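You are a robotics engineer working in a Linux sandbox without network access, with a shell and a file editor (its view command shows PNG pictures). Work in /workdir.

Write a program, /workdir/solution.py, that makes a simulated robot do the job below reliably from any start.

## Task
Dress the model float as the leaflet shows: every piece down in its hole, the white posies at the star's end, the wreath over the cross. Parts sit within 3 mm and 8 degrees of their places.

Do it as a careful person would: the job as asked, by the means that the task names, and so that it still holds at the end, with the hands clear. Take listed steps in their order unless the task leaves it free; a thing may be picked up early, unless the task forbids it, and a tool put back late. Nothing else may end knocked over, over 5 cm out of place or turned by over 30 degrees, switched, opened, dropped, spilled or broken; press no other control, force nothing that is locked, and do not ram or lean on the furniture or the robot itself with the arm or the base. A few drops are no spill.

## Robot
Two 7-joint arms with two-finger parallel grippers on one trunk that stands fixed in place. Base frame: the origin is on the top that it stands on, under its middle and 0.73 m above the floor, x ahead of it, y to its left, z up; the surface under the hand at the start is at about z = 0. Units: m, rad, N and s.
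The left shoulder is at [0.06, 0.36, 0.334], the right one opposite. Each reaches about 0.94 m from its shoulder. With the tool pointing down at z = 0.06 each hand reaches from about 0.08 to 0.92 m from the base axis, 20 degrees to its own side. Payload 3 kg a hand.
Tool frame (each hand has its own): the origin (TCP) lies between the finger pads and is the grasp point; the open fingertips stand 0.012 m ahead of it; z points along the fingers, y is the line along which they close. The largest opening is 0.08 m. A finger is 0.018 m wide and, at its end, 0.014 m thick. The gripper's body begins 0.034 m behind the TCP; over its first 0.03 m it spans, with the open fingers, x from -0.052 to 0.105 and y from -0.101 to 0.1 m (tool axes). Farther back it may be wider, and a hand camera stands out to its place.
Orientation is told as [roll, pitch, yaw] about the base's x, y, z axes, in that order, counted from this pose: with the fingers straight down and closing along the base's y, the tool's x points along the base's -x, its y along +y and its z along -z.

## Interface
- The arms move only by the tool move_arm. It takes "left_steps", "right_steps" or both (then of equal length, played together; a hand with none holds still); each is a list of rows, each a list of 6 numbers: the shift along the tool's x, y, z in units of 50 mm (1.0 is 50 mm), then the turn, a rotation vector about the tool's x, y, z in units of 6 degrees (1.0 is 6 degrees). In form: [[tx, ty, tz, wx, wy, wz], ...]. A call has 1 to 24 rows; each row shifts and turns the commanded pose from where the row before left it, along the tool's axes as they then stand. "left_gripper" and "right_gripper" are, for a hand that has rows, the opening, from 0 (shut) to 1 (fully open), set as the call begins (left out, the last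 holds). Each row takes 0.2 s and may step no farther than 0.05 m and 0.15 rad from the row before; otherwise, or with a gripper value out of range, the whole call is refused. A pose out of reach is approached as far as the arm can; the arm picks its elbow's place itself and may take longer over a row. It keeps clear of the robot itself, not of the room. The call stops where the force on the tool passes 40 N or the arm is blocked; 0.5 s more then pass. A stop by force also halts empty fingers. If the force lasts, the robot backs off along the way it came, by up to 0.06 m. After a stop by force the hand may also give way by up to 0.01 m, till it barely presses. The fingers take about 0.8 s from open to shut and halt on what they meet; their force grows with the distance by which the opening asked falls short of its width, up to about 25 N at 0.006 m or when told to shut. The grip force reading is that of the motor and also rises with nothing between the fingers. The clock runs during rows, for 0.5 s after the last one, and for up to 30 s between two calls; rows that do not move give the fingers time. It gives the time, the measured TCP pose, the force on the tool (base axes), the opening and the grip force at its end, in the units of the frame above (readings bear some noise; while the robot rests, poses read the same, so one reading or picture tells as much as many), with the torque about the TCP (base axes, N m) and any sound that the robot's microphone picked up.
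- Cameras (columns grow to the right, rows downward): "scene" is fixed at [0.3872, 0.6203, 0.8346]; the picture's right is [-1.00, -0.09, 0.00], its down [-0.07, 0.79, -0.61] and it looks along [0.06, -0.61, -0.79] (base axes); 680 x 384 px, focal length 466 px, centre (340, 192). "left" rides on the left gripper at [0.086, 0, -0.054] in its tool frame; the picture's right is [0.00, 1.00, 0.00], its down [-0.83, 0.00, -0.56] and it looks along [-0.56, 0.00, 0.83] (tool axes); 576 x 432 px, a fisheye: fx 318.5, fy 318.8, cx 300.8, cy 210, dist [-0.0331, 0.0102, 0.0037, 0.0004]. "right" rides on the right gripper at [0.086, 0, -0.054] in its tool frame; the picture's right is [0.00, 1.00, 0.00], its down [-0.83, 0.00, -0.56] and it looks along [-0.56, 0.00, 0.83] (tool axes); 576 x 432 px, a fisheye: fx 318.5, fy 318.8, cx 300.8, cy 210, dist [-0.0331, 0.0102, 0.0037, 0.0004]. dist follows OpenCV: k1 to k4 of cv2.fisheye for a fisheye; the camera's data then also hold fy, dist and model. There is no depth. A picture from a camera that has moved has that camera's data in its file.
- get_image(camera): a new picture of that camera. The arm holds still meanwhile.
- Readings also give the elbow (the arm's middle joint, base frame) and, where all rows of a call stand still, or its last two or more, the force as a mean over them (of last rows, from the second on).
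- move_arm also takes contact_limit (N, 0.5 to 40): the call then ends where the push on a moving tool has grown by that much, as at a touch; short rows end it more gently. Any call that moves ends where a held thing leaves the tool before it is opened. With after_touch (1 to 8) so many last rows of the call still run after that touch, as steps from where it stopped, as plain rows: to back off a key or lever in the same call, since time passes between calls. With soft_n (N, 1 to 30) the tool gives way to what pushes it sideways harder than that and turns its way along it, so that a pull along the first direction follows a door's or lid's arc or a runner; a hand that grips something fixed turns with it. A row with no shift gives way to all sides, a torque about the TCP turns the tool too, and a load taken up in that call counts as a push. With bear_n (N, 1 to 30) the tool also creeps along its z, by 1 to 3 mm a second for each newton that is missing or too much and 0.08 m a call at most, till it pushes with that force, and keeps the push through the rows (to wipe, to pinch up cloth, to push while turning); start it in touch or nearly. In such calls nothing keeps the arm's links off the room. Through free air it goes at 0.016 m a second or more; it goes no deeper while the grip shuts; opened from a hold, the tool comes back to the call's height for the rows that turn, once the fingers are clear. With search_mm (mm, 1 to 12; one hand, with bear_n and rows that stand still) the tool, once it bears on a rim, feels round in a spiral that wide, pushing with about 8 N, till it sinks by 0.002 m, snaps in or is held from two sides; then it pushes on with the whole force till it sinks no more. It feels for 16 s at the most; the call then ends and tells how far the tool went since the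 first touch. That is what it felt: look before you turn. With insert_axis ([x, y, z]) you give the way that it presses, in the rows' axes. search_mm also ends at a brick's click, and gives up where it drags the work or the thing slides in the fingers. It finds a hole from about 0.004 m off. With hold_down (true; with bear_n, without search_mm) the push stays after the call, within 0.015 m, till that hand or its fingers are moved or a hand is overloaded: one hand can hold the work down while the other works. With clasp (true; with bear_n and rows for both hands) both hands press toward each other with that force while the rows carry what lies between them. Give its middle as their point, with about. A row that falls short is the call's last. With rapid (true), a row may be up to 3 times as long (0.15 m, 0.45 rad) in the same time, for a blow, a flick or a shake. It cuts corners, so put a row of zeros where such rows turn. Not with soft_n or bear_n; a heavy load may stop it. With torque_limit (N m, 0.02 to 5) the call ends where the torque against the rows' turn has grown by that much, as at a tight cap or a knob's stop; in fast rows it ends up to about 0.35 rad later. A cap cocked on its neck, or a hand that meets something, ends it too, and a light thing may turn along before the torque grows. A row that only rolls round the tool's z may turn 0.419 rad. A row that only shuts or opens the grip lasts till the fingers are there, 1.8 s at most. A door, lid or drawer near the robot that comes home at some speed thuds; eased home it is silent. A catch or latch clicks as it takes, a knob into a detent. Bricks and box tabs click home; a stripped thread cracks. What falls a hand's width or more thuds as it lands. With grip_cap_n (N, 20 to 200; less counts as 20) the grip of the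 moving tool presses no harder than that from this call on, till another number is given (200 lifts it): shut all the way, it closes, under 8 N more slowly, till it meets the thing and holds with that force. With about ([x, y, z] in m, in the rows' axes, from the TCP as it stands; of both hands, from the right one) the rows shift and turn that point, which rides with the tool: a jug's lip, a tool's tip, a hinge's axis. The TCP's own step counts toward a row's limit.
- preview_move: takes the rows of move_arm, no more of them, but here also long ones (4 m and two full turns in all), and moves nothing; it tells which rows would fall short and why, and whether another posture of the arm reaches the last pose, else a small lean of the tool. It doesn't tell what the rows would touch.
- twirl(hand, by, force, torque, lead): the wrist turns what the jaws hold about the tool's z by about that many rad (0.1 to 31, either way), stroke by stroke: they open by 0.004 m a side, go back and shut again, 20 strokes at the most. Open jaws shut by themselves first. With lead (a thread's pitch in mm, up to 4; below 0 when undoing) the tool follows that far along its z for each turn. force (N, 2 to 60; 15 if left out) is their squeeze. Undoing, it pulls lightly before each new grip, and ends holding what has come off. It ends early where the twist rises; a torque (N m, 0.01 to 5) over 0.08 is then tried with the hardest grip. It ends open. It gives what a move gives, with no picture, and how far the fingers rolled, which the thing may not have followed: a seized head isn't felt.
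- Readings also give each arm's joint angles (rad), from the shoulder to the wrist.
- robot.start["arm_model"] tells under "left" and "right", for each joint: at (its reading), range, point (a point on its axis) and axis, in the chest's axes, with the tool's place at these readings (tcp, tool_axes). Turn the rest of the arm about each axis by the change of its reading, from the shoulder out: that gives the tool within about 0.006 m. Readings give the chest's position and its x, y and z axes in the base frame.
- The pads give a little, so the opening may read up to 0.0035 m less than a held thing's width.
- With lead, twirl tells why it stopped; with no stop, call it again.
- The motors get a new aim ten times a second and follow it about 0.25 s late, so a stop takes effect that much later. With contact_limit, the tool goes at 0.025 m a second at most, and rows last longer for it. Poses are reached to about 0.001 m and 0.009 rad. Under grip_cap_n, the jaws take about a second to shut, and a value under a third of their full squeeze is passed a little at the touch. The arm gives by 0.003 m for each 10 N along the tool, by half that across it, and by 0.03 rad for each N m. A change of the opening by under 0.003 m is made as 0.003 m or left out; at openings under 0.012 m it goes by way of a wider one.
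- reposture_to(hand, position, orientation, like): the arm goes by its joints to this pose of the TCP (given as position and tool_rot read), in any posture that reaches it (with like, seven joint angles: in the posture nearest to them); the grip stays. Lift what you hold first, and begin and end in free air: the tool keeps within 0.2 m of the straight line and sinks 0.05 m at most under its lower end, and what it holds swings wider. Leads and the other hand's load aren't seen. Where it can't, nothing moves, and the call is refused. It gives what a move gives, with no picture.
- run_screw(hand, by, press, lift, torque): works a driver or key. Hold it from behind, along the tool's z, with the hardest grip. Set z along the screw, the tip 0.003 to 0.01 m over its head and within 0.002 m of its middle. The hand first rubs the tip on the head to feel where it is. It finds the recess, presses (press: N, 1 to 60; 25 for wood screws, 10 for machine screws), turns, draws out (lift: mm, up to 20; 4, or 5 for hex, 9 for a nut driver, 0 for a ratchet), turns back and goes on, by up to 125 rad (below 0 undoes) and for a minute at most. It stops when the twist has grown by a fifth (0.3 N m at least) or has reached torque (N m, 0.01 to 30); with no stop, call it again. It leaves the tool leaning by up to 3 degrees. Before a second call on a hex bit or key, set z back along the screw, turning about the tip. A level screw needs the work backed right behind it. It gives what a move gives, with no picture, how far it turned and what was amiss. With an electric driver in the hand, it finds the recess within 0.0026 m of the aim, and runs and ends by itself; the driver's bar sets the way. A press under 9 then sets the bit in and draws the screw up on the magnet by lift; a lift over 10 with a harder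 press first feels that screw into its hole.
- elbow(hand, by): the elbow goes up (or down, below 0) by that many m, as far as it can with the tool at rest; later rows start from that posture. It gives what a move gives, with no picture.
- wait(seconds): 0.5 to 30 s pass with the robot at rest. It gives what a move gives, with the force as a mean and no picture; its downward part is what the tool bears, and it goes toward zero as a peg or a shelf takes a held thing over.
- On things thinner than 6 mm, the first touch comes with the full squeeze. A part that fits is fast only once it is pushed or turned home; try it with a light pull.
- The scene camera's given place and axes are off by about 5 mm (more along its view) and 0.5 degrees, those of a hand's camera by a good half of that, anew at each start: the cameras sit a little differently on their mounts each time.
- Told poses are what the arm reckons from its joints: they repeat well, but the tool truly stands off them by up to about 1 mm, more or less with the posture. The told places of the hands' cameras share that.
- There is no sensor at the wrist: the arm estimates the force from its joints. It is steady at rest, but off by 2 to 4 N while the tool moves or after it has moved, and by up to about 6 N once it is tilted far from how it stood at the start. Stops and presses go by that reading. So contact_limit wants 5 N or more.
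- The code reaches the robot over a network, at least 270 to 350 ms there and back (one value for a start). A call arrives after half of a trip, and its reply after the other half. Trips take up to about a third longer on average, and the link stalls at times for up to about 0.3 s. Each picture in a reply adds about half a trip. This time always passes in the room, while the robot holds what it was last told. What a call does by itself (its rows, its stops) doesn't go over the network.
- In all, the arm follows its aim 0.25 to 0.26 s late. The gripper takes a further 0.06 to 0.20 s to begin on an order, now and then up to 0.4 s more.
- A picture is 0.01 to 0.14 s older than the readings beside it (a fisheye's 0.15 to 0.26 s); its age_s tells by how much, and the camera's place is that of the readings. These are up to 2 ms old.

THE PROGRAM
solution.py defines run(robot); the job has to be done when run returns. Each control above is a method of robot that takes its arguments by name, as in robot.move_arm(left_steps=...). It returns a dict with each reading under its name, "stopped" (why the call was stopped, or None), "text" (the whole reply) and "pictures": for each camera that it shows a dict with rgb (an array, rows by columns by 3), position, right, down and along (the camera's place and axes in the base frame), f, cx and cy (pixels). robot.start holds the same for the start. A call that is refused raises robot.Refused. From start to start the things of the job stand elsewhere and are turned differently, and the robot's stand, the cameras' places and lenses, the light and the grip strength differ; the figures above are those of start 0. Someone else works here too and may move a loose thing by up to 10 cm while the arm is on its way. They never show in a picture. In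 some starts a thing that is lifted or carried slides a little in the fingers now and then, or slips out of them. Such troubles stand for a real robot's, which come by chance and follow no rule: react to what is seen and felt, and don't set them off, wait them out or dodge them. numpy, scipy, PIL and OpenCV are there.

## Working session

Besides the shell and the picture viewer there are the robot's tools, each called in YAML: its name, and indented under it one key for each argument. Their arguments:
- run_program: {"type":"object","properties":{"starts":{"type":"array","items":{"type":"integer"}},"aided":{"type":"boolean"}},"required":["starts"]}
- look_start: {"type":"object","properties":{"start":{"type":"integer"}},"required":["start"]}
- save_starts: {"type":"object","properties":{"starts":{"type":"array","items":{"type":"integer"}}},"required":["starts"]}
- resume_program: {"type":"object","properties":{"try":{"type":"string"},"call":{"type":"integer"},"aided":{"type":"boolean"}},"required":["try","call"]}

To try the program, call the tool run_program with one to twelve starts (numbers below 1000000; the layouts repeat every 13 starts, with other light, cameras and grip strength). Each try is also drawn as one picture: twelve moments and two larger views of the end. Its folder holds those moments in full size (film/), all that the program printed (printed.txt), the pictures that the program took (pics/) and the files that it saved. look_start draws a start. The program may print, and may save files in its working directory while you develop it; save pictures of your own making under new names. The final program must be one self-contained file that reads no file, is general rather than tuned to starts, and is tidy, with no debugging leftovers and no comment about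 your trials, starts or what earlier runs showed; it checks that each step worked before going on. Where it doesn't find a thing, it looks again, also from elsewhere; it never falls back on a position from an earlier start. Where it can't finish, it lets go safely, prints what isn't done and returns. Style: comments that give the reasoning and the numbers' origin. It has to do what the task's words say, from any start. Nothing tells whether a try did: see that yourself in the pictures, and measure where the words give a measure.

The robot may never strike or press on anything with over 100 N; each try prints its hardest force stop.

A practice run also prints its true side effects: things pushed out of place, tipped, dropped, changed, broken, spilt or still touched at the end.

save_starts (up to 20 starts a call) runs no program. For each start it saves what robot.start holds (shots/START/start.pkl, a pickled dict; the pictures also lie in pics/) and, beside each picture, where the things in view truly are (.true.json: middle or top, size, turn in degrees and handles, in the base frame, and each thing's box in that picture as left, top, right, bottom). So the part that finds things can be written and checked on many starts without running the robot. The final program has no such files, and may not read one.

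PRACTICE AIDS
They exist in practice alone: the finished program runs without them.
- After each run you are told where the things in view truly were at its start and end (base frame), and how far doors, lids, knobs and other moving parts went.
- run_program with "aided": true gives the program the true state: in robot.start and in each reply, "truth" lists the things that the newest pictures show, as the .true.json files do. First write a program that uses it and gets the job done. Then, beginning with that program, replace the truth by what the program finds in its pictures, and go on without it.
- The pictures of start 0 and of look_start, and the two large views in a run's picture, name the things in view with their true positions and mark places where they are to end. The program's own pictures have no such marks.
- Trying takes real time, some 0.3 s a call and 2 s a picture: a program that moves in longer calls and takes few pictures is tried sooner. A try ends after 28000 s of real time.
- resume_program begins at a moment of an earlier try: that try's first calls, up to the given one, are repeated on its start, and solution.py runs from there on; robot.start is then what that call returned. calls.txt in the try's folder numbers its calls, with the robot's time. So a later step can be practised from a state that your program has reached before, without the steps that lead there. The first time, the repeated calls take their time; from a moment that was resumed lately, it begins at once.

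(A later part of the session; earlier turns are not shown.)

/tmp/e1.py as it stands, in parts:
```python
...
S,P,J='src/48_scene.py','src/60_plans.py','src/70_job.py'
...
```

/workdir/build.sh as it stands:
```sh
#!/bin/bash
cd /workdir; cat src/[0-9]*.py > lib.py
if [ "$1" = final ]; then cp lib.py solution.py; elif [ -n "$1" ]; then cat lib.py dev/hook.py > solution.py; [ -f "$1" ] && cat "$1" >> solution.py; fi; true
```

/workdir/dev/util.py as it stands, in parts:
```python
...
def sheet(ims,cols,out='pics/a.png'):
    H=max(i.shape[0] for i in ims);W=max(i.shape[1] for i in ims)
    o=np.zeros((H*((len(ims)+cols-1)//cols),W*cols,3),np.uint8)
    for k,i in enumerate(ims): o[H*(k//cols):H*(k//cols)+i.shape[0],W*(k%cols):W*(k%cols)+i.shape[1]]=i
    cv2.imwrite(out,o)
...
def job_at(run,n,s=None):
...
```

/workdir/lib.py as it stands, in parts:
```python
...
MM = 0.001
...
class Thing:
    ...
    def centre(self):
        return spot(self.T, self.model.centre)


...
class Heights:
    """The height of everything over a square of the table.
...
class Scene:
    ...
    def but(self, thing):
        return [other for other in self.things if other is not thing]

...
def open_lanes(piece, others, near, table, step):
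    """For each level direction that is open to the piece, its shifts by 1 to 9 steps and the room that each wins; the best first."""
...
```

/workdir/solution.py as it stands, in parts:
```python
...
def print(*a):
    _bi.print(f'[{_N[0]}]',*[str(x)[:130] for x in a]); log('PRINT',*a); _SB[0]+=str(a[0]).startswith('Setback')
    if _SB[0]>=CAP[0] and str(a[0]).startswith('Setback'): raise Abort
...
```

run_program:
  starts: [1,4,6,8,10]

```text
start 1: the program ran to its end; ended at 770 s after 385 calls; force stops 0; side effects: may white is still touched; picture: runs/037_start1/film.png
truly, at the start (base frame, m): model float middle [0.406, -0.005, 0.054], turned 134.0 degrees; white posy middle [0.685, -0.256, 0.013], turned -24.0 degrees; pink posy middle [0.649, -0.331, 0.013], turned -177.0 degrees; brass knocker middle [0.629, -0.068, 0.029], turned 135.0 degrees; gilt candlestick middle [0.572, -0.386, 0.011], turned 26.0 degrees; gilt candlestick middle [0.738, -0.237, 0.026], turned -144.0 degrees; little taper middle [0.581, -0.116, 0.037], turned 135.0 degrees; little lantern middle [0.621, -0.252, 0.054], turned 135.0 degrees; little lantern middle [0.577, -0.208, 0.054], turned 135.0 degrees; little taper middle [0.533, -0.164, 0.037], turned 135.0 degrees; wooden cross middle [0.529, -0.256, 0.076], turned 135.0 degrees; yellow wreath middle [0.356, 0.205, 0.027], turned 135.0 degrees; pink posy middle [0.313, 0.249, 0.044], turned 135.0 degrees; white posy middle [0.269, 0.293, 0.044], turned 135.0 degrees; little taper middle [0.308, 0.157, 0.037], turned 135.0 degrees; gilt candlestick middle [0.12, 0.204, 0.026], turned 58.0 degrees
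truly, at the end (base frame, m): model float middle [0.406, -0.005, 0.054], turned 134.0 degrees; white posy middle [0.377, -0.521, 0.372], turned 120.0 degrees; pink posy middle [0.649, -0.331, 0.013], turned -177.0 degrees; brass knocker middle [0.629, -0.068, 0.029], turned 135.0 degrees; gilt candlestick middle [0.572, -0.386, 0.011], turned 26.0 degrees; gilt candlestick middle [0.805, -0.276, 0.011], turned 113.0 degrees; little taper middle [0.581, -0.116, 0.037], turned 135.0 degrees; little lantern middle [0.621, -0.252, 0.054], turned 135.0 degrees; little lantern middle [0.577, -0.208, 0.054], turned 135.0 degrees; little taper middle [0.533, -0.164, 0.037], turned 135.0 degrees; wooden cross middle [0.528, -0.256, 0.076], turned -45.0 degrees; yellow wreath middle [0.356, 0.205, 0.027], turned 135.0 degrees; pink posy middle [0.313, 0.249, 0.044], turned 135.0 degrees; white posy middle [0.571, -0.482, 0.013], turned 112.0 degrees; little taper middle [0.308, 0.157, 0.037], turned 135.0 degrees; gilt candlestick middle [0.12, 0.204, 0.026], turned 58.0 degrees
[90] RAKE? candlestick[257.  31.  17.] <cross [ 529. -256.   76.] left head110 m9.0 tilt0 op20 sk0 ptilt0>
[117] Setback: the cross doesn't reach the candlestick
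[117] AFTER ['candlestick[ 738. -237.   26.]', 'candlestick[120. 204.  26.]', 'candlestick[257.  31.  17.]', 'candlestick[ 572. -386.   11.]', [None, None]
[130] LANE [510. -99.  10.] half width 34
[138] DROP from white posy[510. -99.  35.]
[150] NOW white posy[ 510. -100.   35.] <white posy [ 510. -100.   35.] right head45 m9.0 tilt0 op36 sk0 ptilt0>
[150] RAKE? white posy[ 510. -100.   35.] <cross [ 528. -256.   76.] left head110 m9.0 tilt0 op20 sk0 ptilt0>
[201] AFTER ['white posy[ 685. -256.   12.]', 'cross[ 526. -258.   76.]', 'white posy[527. -53.  12.]'] [None, None]
[201] NOW white posy[527. -53.  12.] <PUSH white posy [527. -53.  12.] left by [-43. -79.   0.] z25 op38 merit1.8>
[224] NOW white posy[ 466. -112.   12.] 
[224] RAKE? white posy[ 466. -112.   12.] <cross [ 526. -259.   76.] left head100 m9.0 tilt0 op19 sk0 ptilt0>
[279] AFTER ['white posy[ 685. -256.   12.]', 'cross[ 529. -257.   76.]', 'white posy[522. -59.  12.]'] [None, None]
[279] NOW white posy[522. -59.  12.] <PUSH white posy [522. -59.  12.] left by [-50. -62.   0.] z23 op58 merit2.9>
[302] NOW white posy[505. -80.  12.] <white posy [505. -80.  12.] right other24 m4.5 tilt29 op78 sk9 ptilt85>
[339] NOW white posy[ 685. -256.   12.] <PUSH white posy [ 685. -256.   12.] right by [ 17. -11.  -0.] z35 op0 merit-0.9>
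[365] NOW white posy[ 724. -277.   12.] <white posy [ 724. -277.   12.] right head45 m4.5 tilt35 op36 sk0 ptilt85>
[382] Setback: the lantern isn't where it was

start 4: the program ran to its end; ended at 768 s after 369 calls; force stops 0; side effects: none; picture: runs/037_start4/film.png
truly, at the start (base frame, m): model float middle [0.434, 0.013, 0.054], turned 140.0 degrees; white posy middle [0.663, -0.297, 0.013], turned -63.0 degrees; pink posy middle [0.601, -0.369, 0.013], turned 38.0 degrees; brass knocker middle [0.629, -0.068, 0.029], turned 135.0 degrees; gilt candlestick middle [0.718, -0.261, 0.026], turned -135.0 degrees; gilt candlestick middle [0.765, -0.197, 0.026], turned 179.0 degrees; little taper middle [0.581, -0.116, 0.037], turned 135.0 degrees; little lantern middle [0.621, -0.252, 0.054], turned 135.0 degrees; little lantern middle [0.456, -0.161, 0.041], turned -101.0 degrees; little taper middle [0.533, -0.164, 0.037], turned 135.0 degrees; wooden cross middle [0.529, -0.256, 0.076], turned 135.0 degrees; yellow wreath middle [0.355, 0.175, 0.027], turned 136.0 degrees; pink posy middle [0.31, 0.218, 0.044], turned 136.0 degrees; white posy middle [0.26, 0.387, 0.013], turned 139.0 degrees; little taper middle [0.308, 0.126, 0.037], turned 136.0 degrees; gilt candlestick middle [0.181, 0.261, 0.026], turned -58.0 degrees
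truly, at the end (base frame, m): model float middle [0.434, 0.013, 0.054], turned 140.0 degrees; white posy middle [0.663, -0.297, 0.013], turned -63.0 degrees; pink posy middle [0.601, -0.369, 0.013], turned 38.0 degrees; brass knocker middle [0.629, -0.068, 0.029], turned 135.0 degrees; gilt candlestick middle [0.718, -0.261, 0.026], turned -135.0 degrees; gilt candlestick middle [0.765, -0.197, 0.026], turned 179.0 degrees; little taper middle [0.581, -0.116, 0.037], turned 135.0 degrees; little lantern middle [0.628, -0.004, 0.013], turned -40.0 degrees; little lantern middle [0.58, 0.056, 0.114], turned 140.0 degrees; little taper middle [0.533, -0.164, 0.037], turned 135.0 degrees; wooden cross middle [0.528, -0.256, 0.076], turned 134.0 degrees; yellow wreath middle [0.355, 0.175, 0.027], turned 136.0 degrees; pink posy middle [0.31, 0.218, 0.044], turned 136.0 degrees; little taper middle [0.308, 0.126, 0.037], turned 136.0 degrees; gilt candlestick middle [0.181, 0.261, 0.026], turned -58.0 degrees; gilt candlestick middle [0.218, 0.211, 0.034], turned 136.0 degrees
[105] RAKE? lantern[ 455. -160.   43.] <cross [ 529. -256.   76.] left head110 m9.0 tilt0 op20 sk0 ptilt0>
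[157] AFTER ['lantern[216. 119.  53.]', 'lantern[171. 162.  53.]', 'lantern[ 621. -252.   54.]', 'cross[ 529. -255.   76.]', 'lantern[ 418. -1 [None, None]
[170] LANE [330.  83.  10.] half width 18
[175] DROP from white posy[330.  84.  95.]
[185] NOW white posy[302.  44.  12.] 
[185] RAKE? white posy[302.  44.  12.] 
[185] NOW white posy[302.  44.  12.] 
[185] RAKE? white posy[302.  44.  12.] 
[185] NOW white posy[302.  44.  12.] 
[185] RAKE? white posy[302.  44.  12.] 
[185] NOW white posy[302.  44.  12.] 
[185] RAKE? white posy[302.  44.  12.] 
[185] NOW white posy[302.  44.  12.] 
[185] RAKE? white posy[302.  44.  12.] 
[185] NOW white posy[302.  44.  12.] 
[185] RAKE? white posy[302.  44.  12.] 
[185] NOW white posy[302.  44.  12.] 
[185] RAKE? white posy[302.  44.  12.] 
[185] NOW white posy[302.  44.  12.] 
[185] RAKE? white posy[302.  44.  12.] 
[196] LANE [522. -92.  10.] half width 31
[200] DROP from lantern[522. -92.  80.]
[212] NOW lantern[521. -94.  45.] <lantern [521. -94.  45.] right head50 m9.0 tilt0 op35 sk0 ptilt0>
[212] RAKE? lantern[521. -94.  45.] <cross [ 529. -255.   76.] left head110 m9.0 tilt0 op20 sk0 ptilt0>
[261] AFTER ['lantern[216. 119.  53.]', 'lantern[171. 162.  53.]', 'lantern[ 418. -178.   13.]', 'cross[ 526. -259.   76.]', 'lantern[576. -54 [None, None]
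[261] NOW lantern[576. -54.  13.] <PUSH lantern [576. -54.  13.] left by [57. 69.  0.] z30 op0 merit1.8>
[283] NOW lantern[583. -44.  13.] <PUSH lantern [583. -44.  13.] left by [54. 45.  0.] z35 op59 merit0.9>
[306] NOW lantern[ 418. -178.   13.] <lantern [ 418. -178.   13.] left foot2 m3.0 tilt17 op31 sk11 ptilt88>
[332] Setback: the lantern isn't where the left hand should hold it
[366] SEATED lantern

start 6: the program ran to its end; ended at 821 s after 416 calls; force stops 0; side effects: may white is still touched; picture: runs/037_start6/film.png
truly, at the start (base frame, m): model float middle [0.429, 0.018, 0.054], turned 138.0 degrees; white posy middle [0.717, -0.156, 0.044], turned 135.0 degrees; pink posy middle [0.704, -0.24, 0.013], turned -17.0 degrees; brass knocker middle [0.575, -0.025, 0.009], turned 28.0 degrees; gilt candlestick middle [0.647, -0.329, 0.026], turned 178.0 degrees; gilt candlestick middle [0.625, -0.16, 0.034], turned 135.0 degrees; little taper middle [0.581, -0.116, 0.037], turned 135.0 degrees; little lantern middle [0.621, -0.252, 0.054], turned 135.0 degrees; little lantern middle [0.577, -0.208, 0.054], turned 135.0 degrees; little taper middle [0.533, -0.164, 0.037], turned 135.0 degrees; wooden cross middle [0.529, -0.256, 0.076], turned 135.0 degrees; yellow wreath middle [0.353, 0.212, 0.027], turned 137.0 degrees; pink posy middle [0.364, 0.316, 0.013], turned -36.0 degrees; white posy middle [0.3, 0.072, 0.027], turned 147.0 degrees; little taper middle [0.307, 0.162, 0.037], turned 137.0 degrees; gilt candlestick middle [0.261, 0.204, 0.034], turned 137.0 degrees
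truly, at the end (base frame, m): model float middle [0.429, 0.018, 0.054], turned 138.0 degrees; white posy middle [0.572, -0.459, 0.013], turned -84.0 degrees; pink posy middle [0.704, -0.24, 0.013], turned -17.0 degrees; brass knocker middle [0.575, -0.017, 0.009], turned 32.0 degrees; gilt candlestick middle [0.647, -0.329, 0.026], turned 178.0 degrees; gilt candlestick middle [0.625, -0.159, 0.034], turned 135.0 degrees; little taper middle [0.581, -0.115, 0.037], turned 135.0 degrees; little lantern middle [0.621, -0.251, 0.054], turned 135.0 degrees; little lantern middle [0.577, -0.207, 0.054], turned 135.0 degrees; little taper middle [0.533, -0.163, 0.037], turned 135.0 degrees; wooden cross middle [0.529, -0.255, 0.076], turned 135.0 degrees; yellow wreath middle [0.291, 0.235, 0.027], turned 133.0 degrees; pink posy middle [0.364, 0.316, 0.013], turned -36.0 degrees; white posy middle [0.392, -0.515, 0.377], turned 20.0 degrees; little taper middle [0.302, 0.165, 0.037], turned 138.0 degrees; gilt candlestick middle [0.256, 0.207, 0.034], turned 138.0 degrees
[87] RAKE? white posy[302.  71.  28.] <cross [ 529. -255.   76.] left head110 m9.0 tilt0 op20 sk0 ptilt0>
[136] AFTER ['white posy[ 717. -154.   43.]', 'cross[ 529. -256.   76.]', 'white posy[340.  96.  12.]'] [None, None]
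[147] LANE [520. -87.  10.] half width 34
[154] DROP from white posy[520. -87.  74.]
[164] NOW white posy[520. -88.  35.] <white posy [520. -88.  35.] right head45 m9.0 tilt0 op36 sk0 ptilt0>
[164] RAKE? white posy[520. -88.  35.] <cross [ 530. -256.   76.] left head110 m9.0 tilt0 op20 sk0 ptilt0>
[213] AFTER ['white posy[340.  96.  12.]', 'cross[ 526. -258.   76.]', 'white posy[572. -58.  12.]'] [None, None]
[213] NOW white posy[572. -58.  12.] <white posy [572. -58.  12.] right other24 m3.0 tilt5 op78 sk13 ptilt85>
[246] NOW white posy[340.  96.  12.] 
[246] RAKE? white posy[340.  96.  12.] <cross [ 526. -258.   76.] left head100 m9.0 tilt0 op19 sk0 ptilt0>
[298] AFTER ['white posy[ 573. -459.   12.]', 'cross[ 530. -255.   76.]', 'white posy[406. 165.  12.]'] [None, None]
[298] NOW white posy[406. 165.  12.] <PUSH white posy [406. 165.  12.] right by [-58. -55.  -0.] z17 op52 merit2.2>
[304] Setback: seen from near by, the white posy can't be got at
[304] NOW white posy[404. 165.  12.] 
[304] RAKE? white posy[404. 165.  12.] <cross [ 530. -255.   76.] left head100 m9.0 tilt0 op19 sk0 ptilt0>
[362] AFTER ['white posy[ 573. -459.   12.]', 'cross[ 530. -255.   76.]', 'white posy[325. 131.  12.]'] [None, None]
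[362] NOW white posy[325. 131.  12.] <PUSH white posy [325. 131.  12.] left by [16. 12.  0.] z38 op33 merit-0.7>
[387] NOW white posy[385. 192.  12.] <white posy [385. 192.  12.] right other24 m4.5 tilt14 op79 sk1 ptilt85>
[413] Setback: the hand met something on its way to the lantern

start 8: the program ran to its end; ended at 691 s after 333 calls; force stops 0; side effects: none; picture: runs/037_start8/film.png
truly, at the start (base frame, m): model float middle [0.422, -0.003, 0.054], turned -50.0 degrees; white posy middle [0.75, -0.22, 0.013], turned 54.0 degrees; pink posy middle [0.654, -0.295, 0.019], turned 52.0 degrees; brass knocker middle [0.556, -0.053, 0.009], turned 40.0 degrees; gilt candlestick middle [0.73, -0.236, 0.026], turned 95.0 degrees; gilt candlestick middle [0.684, -0.257, 0.026], turned 163.0 degrees; little taper middle [0.581, -0.116, 0.037], turned 135.0 degrees; little lantern middle [0.621, -0.252, 0.054], turned 135.0 degrees; little lantern middle [0.577, -0.208, 0.054], turned 135.0 degrees; little taper middle [0.533, -0.164, 0.037], turned 135.0 degrees; wooden cross middle [0.529, -0.256, 0.076], turned 135.0 degrees; yellow wreath middle [0.356, 0.205, 0.027], turned 135.0 degrees; pink posy middle [0.313, 0.249, 0.044], turned 135.0 degrees; white posy middle [0.269, 0.293, 0.044], turned 135.0 degrees; little taper middle [0.308, 0.157, 0.037], turned 135.0 degrees; gilt candlestick middle [0.264, 0.201, 0.034], turned 135.0 degrees
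truly, at the end (base frame, m): model float middle [0.422, -0.003, 0.054], turned -50.0 degrees; white posy middle [0.75, -0.22, 0.013], turned 54.0 degrees; pink posy middle [0.66, -0.304, 0.013], turned 56.0 degrees; brass knocker middle [0.43, -0.16, 0.009], turned -1.0 degrees; gilt candlestick middle [0.73, -0.236, 0.026], turned 95.0 degrees; gilt candlestick middle [0.684, -0.257, 0.026], turned 163.0 degrees; little taper middle [0.565, -0.113, 0.037], turned 141.0 degrees; little lantern middle [0.271, -0.02, 0.114], turned 157.0 degrees; little lantern middle [0.57, -0.205, 0.054], turned 141.0 degrees; little taper middle [0.522, -0.166, 0.037], turned 141.0 degrees; wooden cross middle [0.538, -0.336, 0.021], turned -150.0 degrees; yellow wreath middle [0.356, 0.205, 0.027], turned 135.0 degrees; pink posy middle [0.313, 0.249, 0.044], turned 135.0 degrees; white posy middle [0.558, -0.055, 0.013], turned 137.0 degrees; little taper middle [0.308, 0.157, 0.037], turned 135.0 degrees; gilt candlestick middle [0.264, 0.201, 0.034], turned 135.0 degrees
[84] RAKE? knocker[556. -53.   9.] <cross [ 529. -256.   76.] left head110 m9.0 tilt0 op20 sk0 ptilt0>
[133] AFTER ['cross[ 528. -255.   76.]', 'knocker[ 430. -161.    9.]'] [None, None]
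[144] LANE [517. -99.  10.] half width 29
[152] DROP from white posy[518. -99.  35.]
[164] NOW white posy[ 518. -100.   35.] <white posy [ 518. -100.   35.] right head45 m9.0 tilt0 op36 sk0 ptilt0>
[164] RAKE? white posy[ 518. -100.   35.] <cross [ 528. -255.   76.] left head110 m9.0 tilt0 op20 sk0 ptilt0>
[218] AFTER ['white posy[ 750. -219.   12.]', 'cross[ 526. -258.   76.]', 'white posy[ 478. -112.   12.]'] [None, None]
[218] NOW white posy[ 478. -112.   12.] 
[218] RAKE? white posy[ 478. -112.   12.] <cross [ 526. -258.   76.] left head100 m9.0 tilt0 op19 sk0 ptilt0>
[249] Setback: the board isn't where it was
[249] AFTER ['white posy[ 750. -219.   12.]', 'white posy[564. -61.  12.]'] ['cross', None]
[273] NOW white posy[564. -61.  12.] <PUSH white posy [564. -61.  12.] left by [32. 25.  0.] z31 op59 merit1.1>
[278] Setback: seen from near by, the white posy can't be got at
[278] NOW white posy[561. -57.  12.] 
[278] RAKE? white posy[561. -57.  12.] 
[278] NOW white posy[561. -57.  12.] 
[278] RAKE? white posy[561. -57.  12.] 
[278] NOW white posy[561. -57.  12.] 
[278] RAKE? white posy[561. -57.  12.] 
[278] NOW white posy[561. -57.  12.] 
[278] RAKE? white posy[561. -57.  12.] 
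[289] LANE [511. -96.  10.] half width 23
[293] DROP from lantern[512. -96.  80.]
[303] NOW lantern[511. -98.  45.] <lantern [511. -98.  45.] right head50 m9.0 tilt0 op35 sk0 ptilt0>
[303] RAKE? lantern[511. -98.  45.] 
[303] NOW lantern[511. -98.  45.] <lantern [511. -98.  45.] right head50 m9.0 tilt0 op35 sk0 ptilt0>
[330] SEATED lantern

start 10: the program ran to its end; ended at 720 s after 379 calls; force stops 0; side effects: none; picture: runs/037_start10/film.png
truly, at the start (base frame, m): model float middle [0.433, 0.01, 0.054], turned 143.0 degrees; white posy middle [0.793, -0.169, 0.013], turned 142.0 degrees; pink posy middle [0.677, -0.269, 0.013], turned 130.0 degrees; brass knocker middle [0.754, -0.06, 0.009], turned -61.0 degrees; gilt candlestick middle [0.758, -0.201, 0.026], turned -106.0 degrees; gilt candlestick middle [0.558, -0.388, 0.026], turned 104.0 degrees; little taper middle [0.581, -0.116, 0.037], turned 135.0 degrees; little lantern middle [0.621, -0.252, 0.054], turned 135.0 degrees; little lantern middle [0.462, -0.164, 0.047], turned -122.0 degrees; little taper middle [0.533, -0.164, 0.037], turned 135.0 degrees; wooden cross middle [0.529, -0.256, 0.076], turned 135.0 degrees; yellow wreath middle [0.356, 0.205, 0.027], turned 135.0 degrees; pink posy middle [0.313, 0.249, 0.044], turned 135.0 degrees; white posy middle [0.269, 0.293, 0.044], turned 135.0 degrees; little taper middle [0.308, 0.157, 0.037], turned 135.0 degrees; gilt candlestick middle [0.264, 0.201, 0.034], turned 135.0 degrees
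truly, at the end (base frame, m): model float middle [0.433, 0.01, 0.054], turned 143.0 degrees; white posy middle [0.526, -0.002, 0.104], turned 86.0 degrees; pink posy middle [0.677, -0.269, 0.013], turned 130.0 degrees; brass knocker middle [0.754, -0.06, 0.009], turned -61.0 degrees; gilt candlestick middle [0.758, -0.201, 0.026], turned -106.0 degrees; gilt candlestick middle [0.558, -0.388, 0.026], turned 104.0 degrees; little taper middle [0.581, -0.117, 0.037], turned 136.0 degrees; little lantern middle [0.556, -0.067, 0.013], turned 160.0 degrees; little lantern middle [0.394, -0.212, 0.013], turned 175.0 degrees; little taper middle [0.534, -0.165, 0.037], turned 132.0 degrees; wooden cross middle [0.53, -0.257, 0.076], turned 135.0 degrees; yellow wreath middle [0.356, 0.205, 0.027], turned 135.0 degrees; pink posy middle [0.313, 0.249, 0.044], turned 135.0 degrees; white posy middle [0.523, -0.503, 0.013], turned -78.0 degrees; little taper middle [0.308, 0.157, 0.037], turned 135.0 degrees; gilt candlestick middle [0.264, 0.201, 0.034], turned 135.0 degrees
[90] RAKE? lantern[ 461. -164.   49.] <cross [ 529. -256.   76.] left head110 m9.0 tilt0 op20 sk0 ptilt0>
[139] AFTER ['lantern[217. 152.  53.]', 'lantern[ 622. -254.   53.]', 'lantern[128. 221.  13.]', 'cross[ 529. -257.   76.]', 'lantern[ 508. -1 [None, None]
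[150] LANE [522. -93.  10.] half width 29
[158] DROP from white posy[522. -93.  63.]
[168] NOW white posy[ 536. -137.   32.] <white posy [ 536. -137.   32.] right foot17 m6.0 tilt1 op29 sk0 ptilt85>
[168] RAKE? white posy[ 536. -137.   32.] <cross [ 529. -257.   76.] left head110 m9.0 tilt0 op20 sk0 ptilt0>
[222] AFTER ['white posy[ 793. -169.   12.]', 'cross[ 530. -256.   76.]', 'white posy[ 571. -163.   32.]'] [None, None]
[222] NOW white posy[ 571. -163.   32.] <white posy [ 571. -163.   32.] right other24 m4.5 tilt16 op79 sk0 ptilt85>
[250] NOW white posy[ 793. -169.   12.] <white posy [ 793. -169.   12.] right foot17 m6.0 tilt5 op30 sk0 ptilt85>
[292] SEATED white posy
[305] LANE [524. -94.  10.] half width 28
[309] DROP from lantern[524. -94.  80.]
[321] NOW lantern[ 491. -110.   13.] 
[321] RAKE? lantern[ 491. -110.   13.] <cross [ 529. -256.   76.] left head100 m9.0 tilt0 op19 sk0 ptilt0>
[376] AFTER ['lantern[215. 152.  53.]', 'lantern[128. 221.  13.]', 'lantern[556. -67.  13.]', 'cross[ 531. -257.   76.]', 'lantern[ 395. -212. [None, None]
[376] NOW lantern[556. -67.  13.] 
[376] RAKE? lantern[556. -67.  13.] 
[376] NOW lantern[556. -67.  13.] 
[376] RAKE? lantern[556. -67.  13.] 
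[376] NOW lantern[556. -67.  13.] 
[376] RAKE? lantern[556. -67.  13.] 
[376] NOW lantern[556. -67.  13.] 
[376] RAKE? lantern[556. -67.  13.] 
[376] NOW lantern[556. -67.  13.] 
[376] RAKE? lantern[556. -67.  13.] 
[376] NOW lantern[556. -67.  13.] 
[376] RAKE? lantern[556. -67.  13.] 
[376] NOW lantern[556. -67.  13.] 
[376] RAKE? lantern[556. -67.  13.]
```

```bash
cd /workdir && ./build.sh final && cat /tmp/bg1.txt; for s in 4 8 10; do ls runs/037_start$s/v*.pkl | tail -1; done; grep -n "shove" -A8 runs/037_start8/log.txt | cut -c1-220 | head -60
```

```text
ok   1 t80 v69 candlestick [108. 255.] ['Rl lean41 z2 push18@83', 'pick m9'] 45s
ok   15 103 v219 lantern [130. 308.] ['Rl lean45 z3 push15@8', 'pick m5'] 130s
ok   29 t93 v224 taper [499.  88.] ['Rl lean38 z1 push15@0', 'pick m6'] 68s
ok   30 t93 v114 candlestick [142. 328.] ['Rl lean47 z2 push18@150', 'pick m9'] 115s
ok   32 t88 v103 candlestick [152. 397.] ['Rl lean42 z2 push8@90', 'pick m9'] 100s
FAIL 42 100 v186 taper [333.  76.] ['Rl lean8 z2 push18@172', 'Rl lean29 z1 push5@15'] 266s
032_start5810
  push lantern right [-36. -34.   0.] tip z 0.01 58s
  pick lantern r foot2 m9.0 tilt13 pitch75 3s
033_start7771
  push lantern left [-13. -15.   0.] tip z 0.013 30s
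  push lantern left [-16. -11.   0.] tip z 0.017 19s
  pick lantern r foot2 m6.0 tilt19 pitch105 2s
start 22
   handover candlestick right
   GAP 0.008 right [-16. 182. 412.]
   MOVED candlestick [ -2. 195.   0.] tilt 94
   handover candlestick right
   MOVED lantern [ 42. 160.   0.] tilt 88
   handover lantern right
The float is dressed.
22 robot t 1189 calls 413 repostures 118 cpu 160
start 12
   handover knocker right
   handover candlestick right
   handover candlestick right
   MOVED lantern [ 44. 160.   0.] tilt 88
   handover lantern right
The float is dressed.
12 robot t 1121 calls 387 repostures 109 cpu 101
runs/037_start4/v100.pkl
runs/037_start8/v084.pkl
runs/037_start10/v103.pkl
162:> shove <PUSH knocker [556. -53.   9.] left by [-120. -127.    0.] z121 op0 merit-7.0>
163-    [104] t196 l move n7 cont=6 [559.6 -61.7 120.8] q [ 0.8  0.6 -0.1  1.7 -0.3  1.  -0. ] F [0. 1. 1.] w12.0   
164-    [106] t204 l move n9 cont=6 [ 439.5 -189.   120.9] q [ 1.   0.7  0.   1.5 -0.3  1.1  0.2] F [ 1.  1. -0.] w12.0   
165-    [107] t206 l move n7 [ 442.8 -185.9  151.3] q [ 1.   0.7  0.   1.5 -0.3  1.1  0.2] F [ 0.  2. -1.] w12.0   
166-> seat left  
167-    [109] t208 l move n3 [ 441.8 -185.6  250.7] q [ 1.   0.6  0.   1.5 -0.3  1.3  0.1] F [-1.  1. -2.] w12.0   
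168-    [110] t212 l repo n0 [ 570.8 -214.2  251.1] q [ 0.9  0.8  0.   1.  -0.2  1.3 -1.4] F [-1.  2. -1.] w12.0   
169-    [112] t213 l move n1 [ 571.1 -213.5  238.4] q [ 0.9  0.8  0.   1.  -0.2  1.3 -1.4] F [-1.  1.  0.] w12.0   
170-    [113] look left v035
--
312:> shove <PUSH white posy [ 517. -100.   35.] left by [-52. -54.   0.] z118 op31 merit-3.9>
313-    [186] t345 l move n7 cont=6 [578.1 -60.6 117.5] q [ 0.4  0.7  0.2  1.6  0.3  1.  -3.2] F [-2.  1. -1.] w12.0   
314-    [188] t349 l move n4 cont=6 [ 526.5 -112.5  117.4] q [ 0.5  0.7  0.3  1.6  0.3  0.9 -3.1] F [-1.  1. -1.] w12.0   
315-    [189] t351 l move n7 [ 529.4 -109.8  147.5] q [ 0.5  0.6  0.3  1.6  0.3  1.  -3.1] F [-2.  2. -3.] w12.0   
316-> seat left  
317-    [191] t354 l move n4 [ 529.5 -109.   288.1] q [ 0.5  0.5  0.3  1.5  0.3  1.3 -3. ] F [-1.  0. -3.] w12.0   
318-    [192] t357 l repo n0 [ 572.1 -212.4  287. ] q [ 0.9  0.8 -0.   0.9 -0.1  1.4 -1.5] F [-1.  2.  0.] w12.0   
319-    [194] t359 l move n2 [ 571.3 -212.2  239.8] q [ 0.9  0.8 -0.   1.  -0.1  1.3 -1.4] F [-2.  1. -0.] w12.0   
320-    [195] look left v053
--
410:> shove <PUSH white posy [ 478. -112.   12.] left by [86. 51.  0.] z108 op0 merit-6.4>
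411-    [240] t485 l move n6 cont=6 [ 493.8 -100.9  107.4] q [0.4 0.7 0.3 1.7 0.5 1.  1. ] F [-2.  1. -0.] w12.0   
412-    [242] t490 l move n6 cont=6 [580.3 -50.7 107.4] q [0.3 0.8 0.3 1.5 0.4 1.2 0.9] F [-2.  0. -3.] w12.0   
413-    [243] t492 l move n7 [577.1 -52.7 137.9] q [0.3 0.8 0.3 1.5 0.4 1.2 1. ] F [-2.  0. -2.] w12.0   
414-> seat left  
415-    [245] t494 l move n4 [576.8 -51.6 277.6] q [0.3 0.6 0.3 1.4 0.4 1.5 1.1] F [-2.  1. -3.] w12.0   
416-    [246] t497 l repo n0 [ 487.7 -217.   277.4] q [ 0.9  0.7  0.1  1.1 -0.   1.4  0.2] F [-1.  2. -1.] w12.0   
417-    [248] t498 l move n2 [ 487.5 -216.9  229. ] q [ 0.9  0.7  0.1  1.2 -0.   1.3  0.2] F [-1.  1. -0.] w12.0   
418-    [249] look left v065
```

View /workdir/runs/037_start10/film.png

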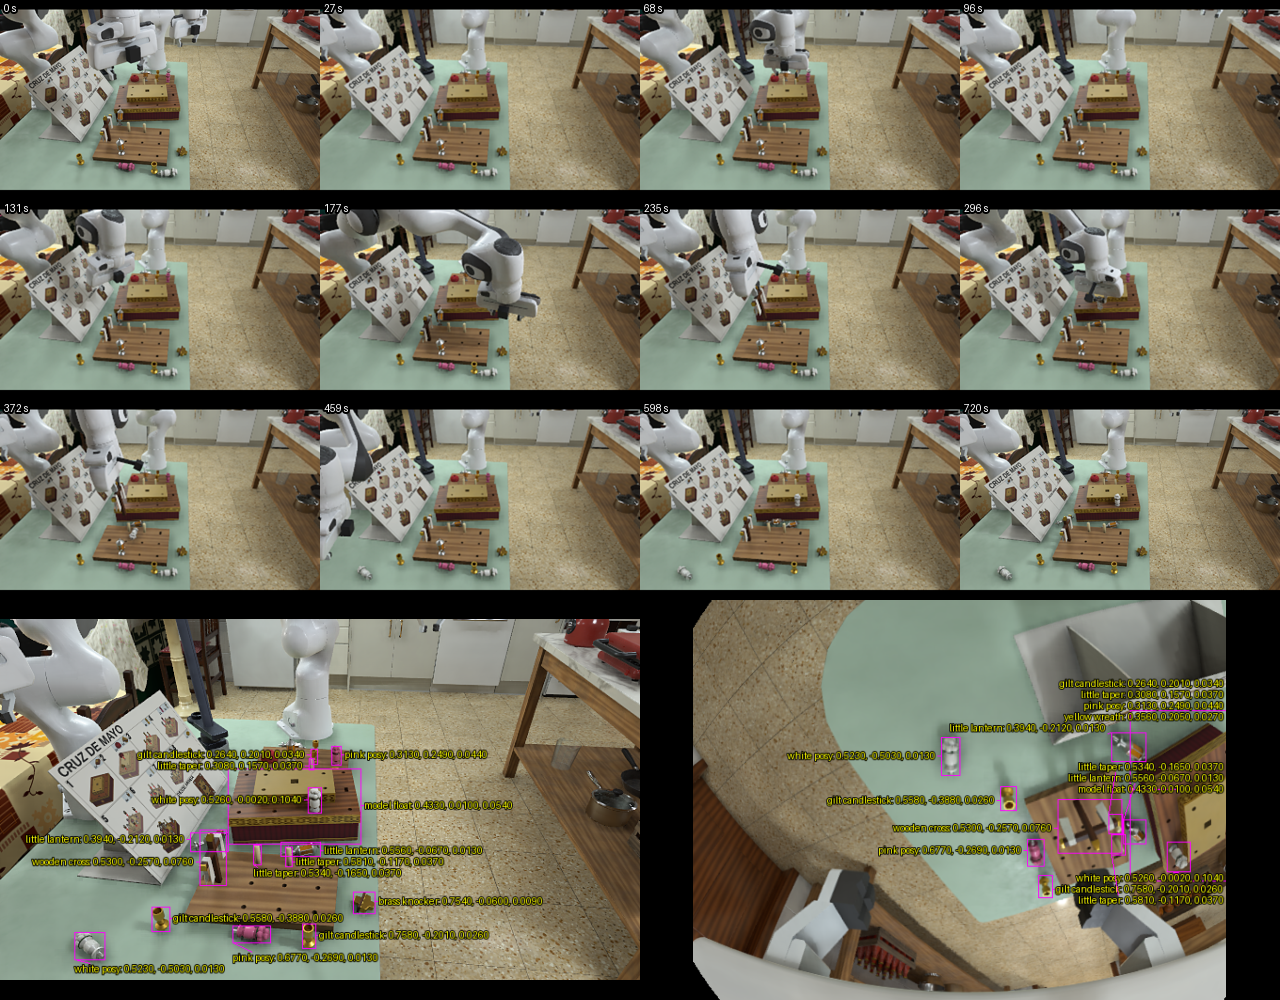

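```bash
cd /workdir && cmp lib.py solution.py && echo "solution = lib"; export OMP_NUM_THREADS=1 OPENBLAS_NUM_THREADS=1; cat /tmp/bg1.txt | tail -14; cat > dev/y1.py <<'EOF'
from dev.util import *
CASES=[('037_start10',103,'lantern',(.556,-.067)),('037_start8',84,'white posy',(.561,-.057)),('037_start4',100,'white posy',(.302,.044)),('037_start8',63,'white posy',(.478,-.112))]
def get(run,n,kind,xy):
    J,v=job_at(run,n); S=J.scene; p=min([t for t in S.loose if t.kind==kind],key=lambda t:np.linalg.norm(t.centre[:2]-xy)); return J,p
def lmap(J,p,h=.2):
    H=Heights(J.scene.things,p.centre,h,MM); m=H.map
    return cv2.resize(cv2.applyColorMap(np.clip(np.sqrt(m/.2)*255,0,255).astype(np.uint8),cv2.COLORMAP_TURBO)[::-1,::-1],None,fx=1.4,fy=1.4)
if __name__=='__main__':
    ims=[]
    for c in CASES:
        J,p=get(*c); ims.append(lmap(J,p)); S=J.scene
        near=Heights(S.but(p),p.centre,.375,MM)
        print(c,(p.centre*1e3).round(),p.T[:3,2].round(2))
        for s,w in open_lanes(p,S.but(p),near,S.table,.025)[:6]: print('   ',len(s),(s[-1]*1e3).round(),(w*100).round(1))
    sheet(ims,2)
EOF
python -m dev.y1
```

```text
solution = lib
12 robot t 1121 calls 387 repostures 109 cpu 101
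start 2
   handover knocker right
   handover candlestick right
   handover white posy right
   handover pink posy right
   handover lantern right
The float is dressed.
2 robot t 1076 calls 374 repostures 108 cpu 85
start 8
   handover knocker right
   handover pink posy right
The float is dressed.
8 robot t 1005 calls 342 repostures 90 cpu 81
('037_start10', 103, 'lantern', (0.556, -0.067)) [556. -67.  13.] [0.34 0.94 0.04]
    9 [104. 200.   0.] [ -0.7  -2.6  -4.8  -6.2 -11.7 -17.8 -19.6 -23.3 -28.3]
    9 [129. 184.   0.] [ -0.7  -1.3  -2.   -2.6  -7.1 -13.4 -18.2 -23.6 -29.6]
    2 [17. 47.  0.] [-1.  -3.8]
    1 [ 5. 24.  0.] [-2.2]
    1 [ 2. 25.  0.] [-2.7]
    3 [-51. -55.   0.] [-4.2 -5.1 -6. ]
('037_start8', 84, 'white posy', (0.561, -0.057)) [560. -55.  12.] [-0.8  -0.59  0.08]
    9 [-162. -156.   -0.] [ 0.5  1.2  1.8  1.9 -0.1 -2.5 -2.6 -2.  -5.3]
    6 [ -94. -117.   -0.] [-0.1  0.6  0.9  0.8  0.6  1. ]
    9 [-181. -134.   -0.] [ 0.2  0.4  0.1 -1.6 -2.6 -4.2 -5.6 -7.3 -8.4]
    2 [-44. -24.   0.] [-0.2 -1.7]
    1 [-23.  -9.   0.] [-1.3]
    2 [31. 39.  0.] [-1.8 -4.2]
('037_start4', 100, 'white posy', (0.302, 0.044)) [302.  44.  12.] [0.75 0.65 0.08]
    4 [-76. -65.   0.] [ 0.8  1.6  0.4 -1.3]
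    1 [-23. -11.   0.] [1.5]
    2 [-42. -27.   0.] [1.3 0.9]
    3 [42. 62.  0.] [0.8 1.  0. ]
    4 [-67. -75.   0.] [ 0.3  0.1 -1.3 -0.9]
    1 [-24.  -8.   0.] [-2.6]
('037_start8', 63, 'white posy', (0.478, -0.112)) [ 478. -112.   12.] [-0.86 -0.51  0.08]
    9 [217.  60.   0.] [ 2.   3.7  1.1 -2.3 -3.3 -2.7 -1.3  0.1  3.3]
    9 [207.  88.   0.] [ 1.8  3.3  2.6  0.9 -1.8 -2.6 -2.6 -0.9  1.5]
    9 [194. 114.   0.] [ 0.5  1.1  2.3  1.6  0.3 -1.5 -3.4 -1.7 -0.4]
    9 [  31. -223.   -0.] [-1.1 -2.4 -4.3 -3.1 -3.3 -3.6 -2.8 -0.1  0.8]
    9 [218. -56.  -0.] [ 0.5 -3.4 -7.5 -7.9 -6.7 -5.6 -4.3 -3.6 -5.1]
    4 [ 71. -70.  -0.] [ 0.3 -6.1 -8.4 -7.2]
```

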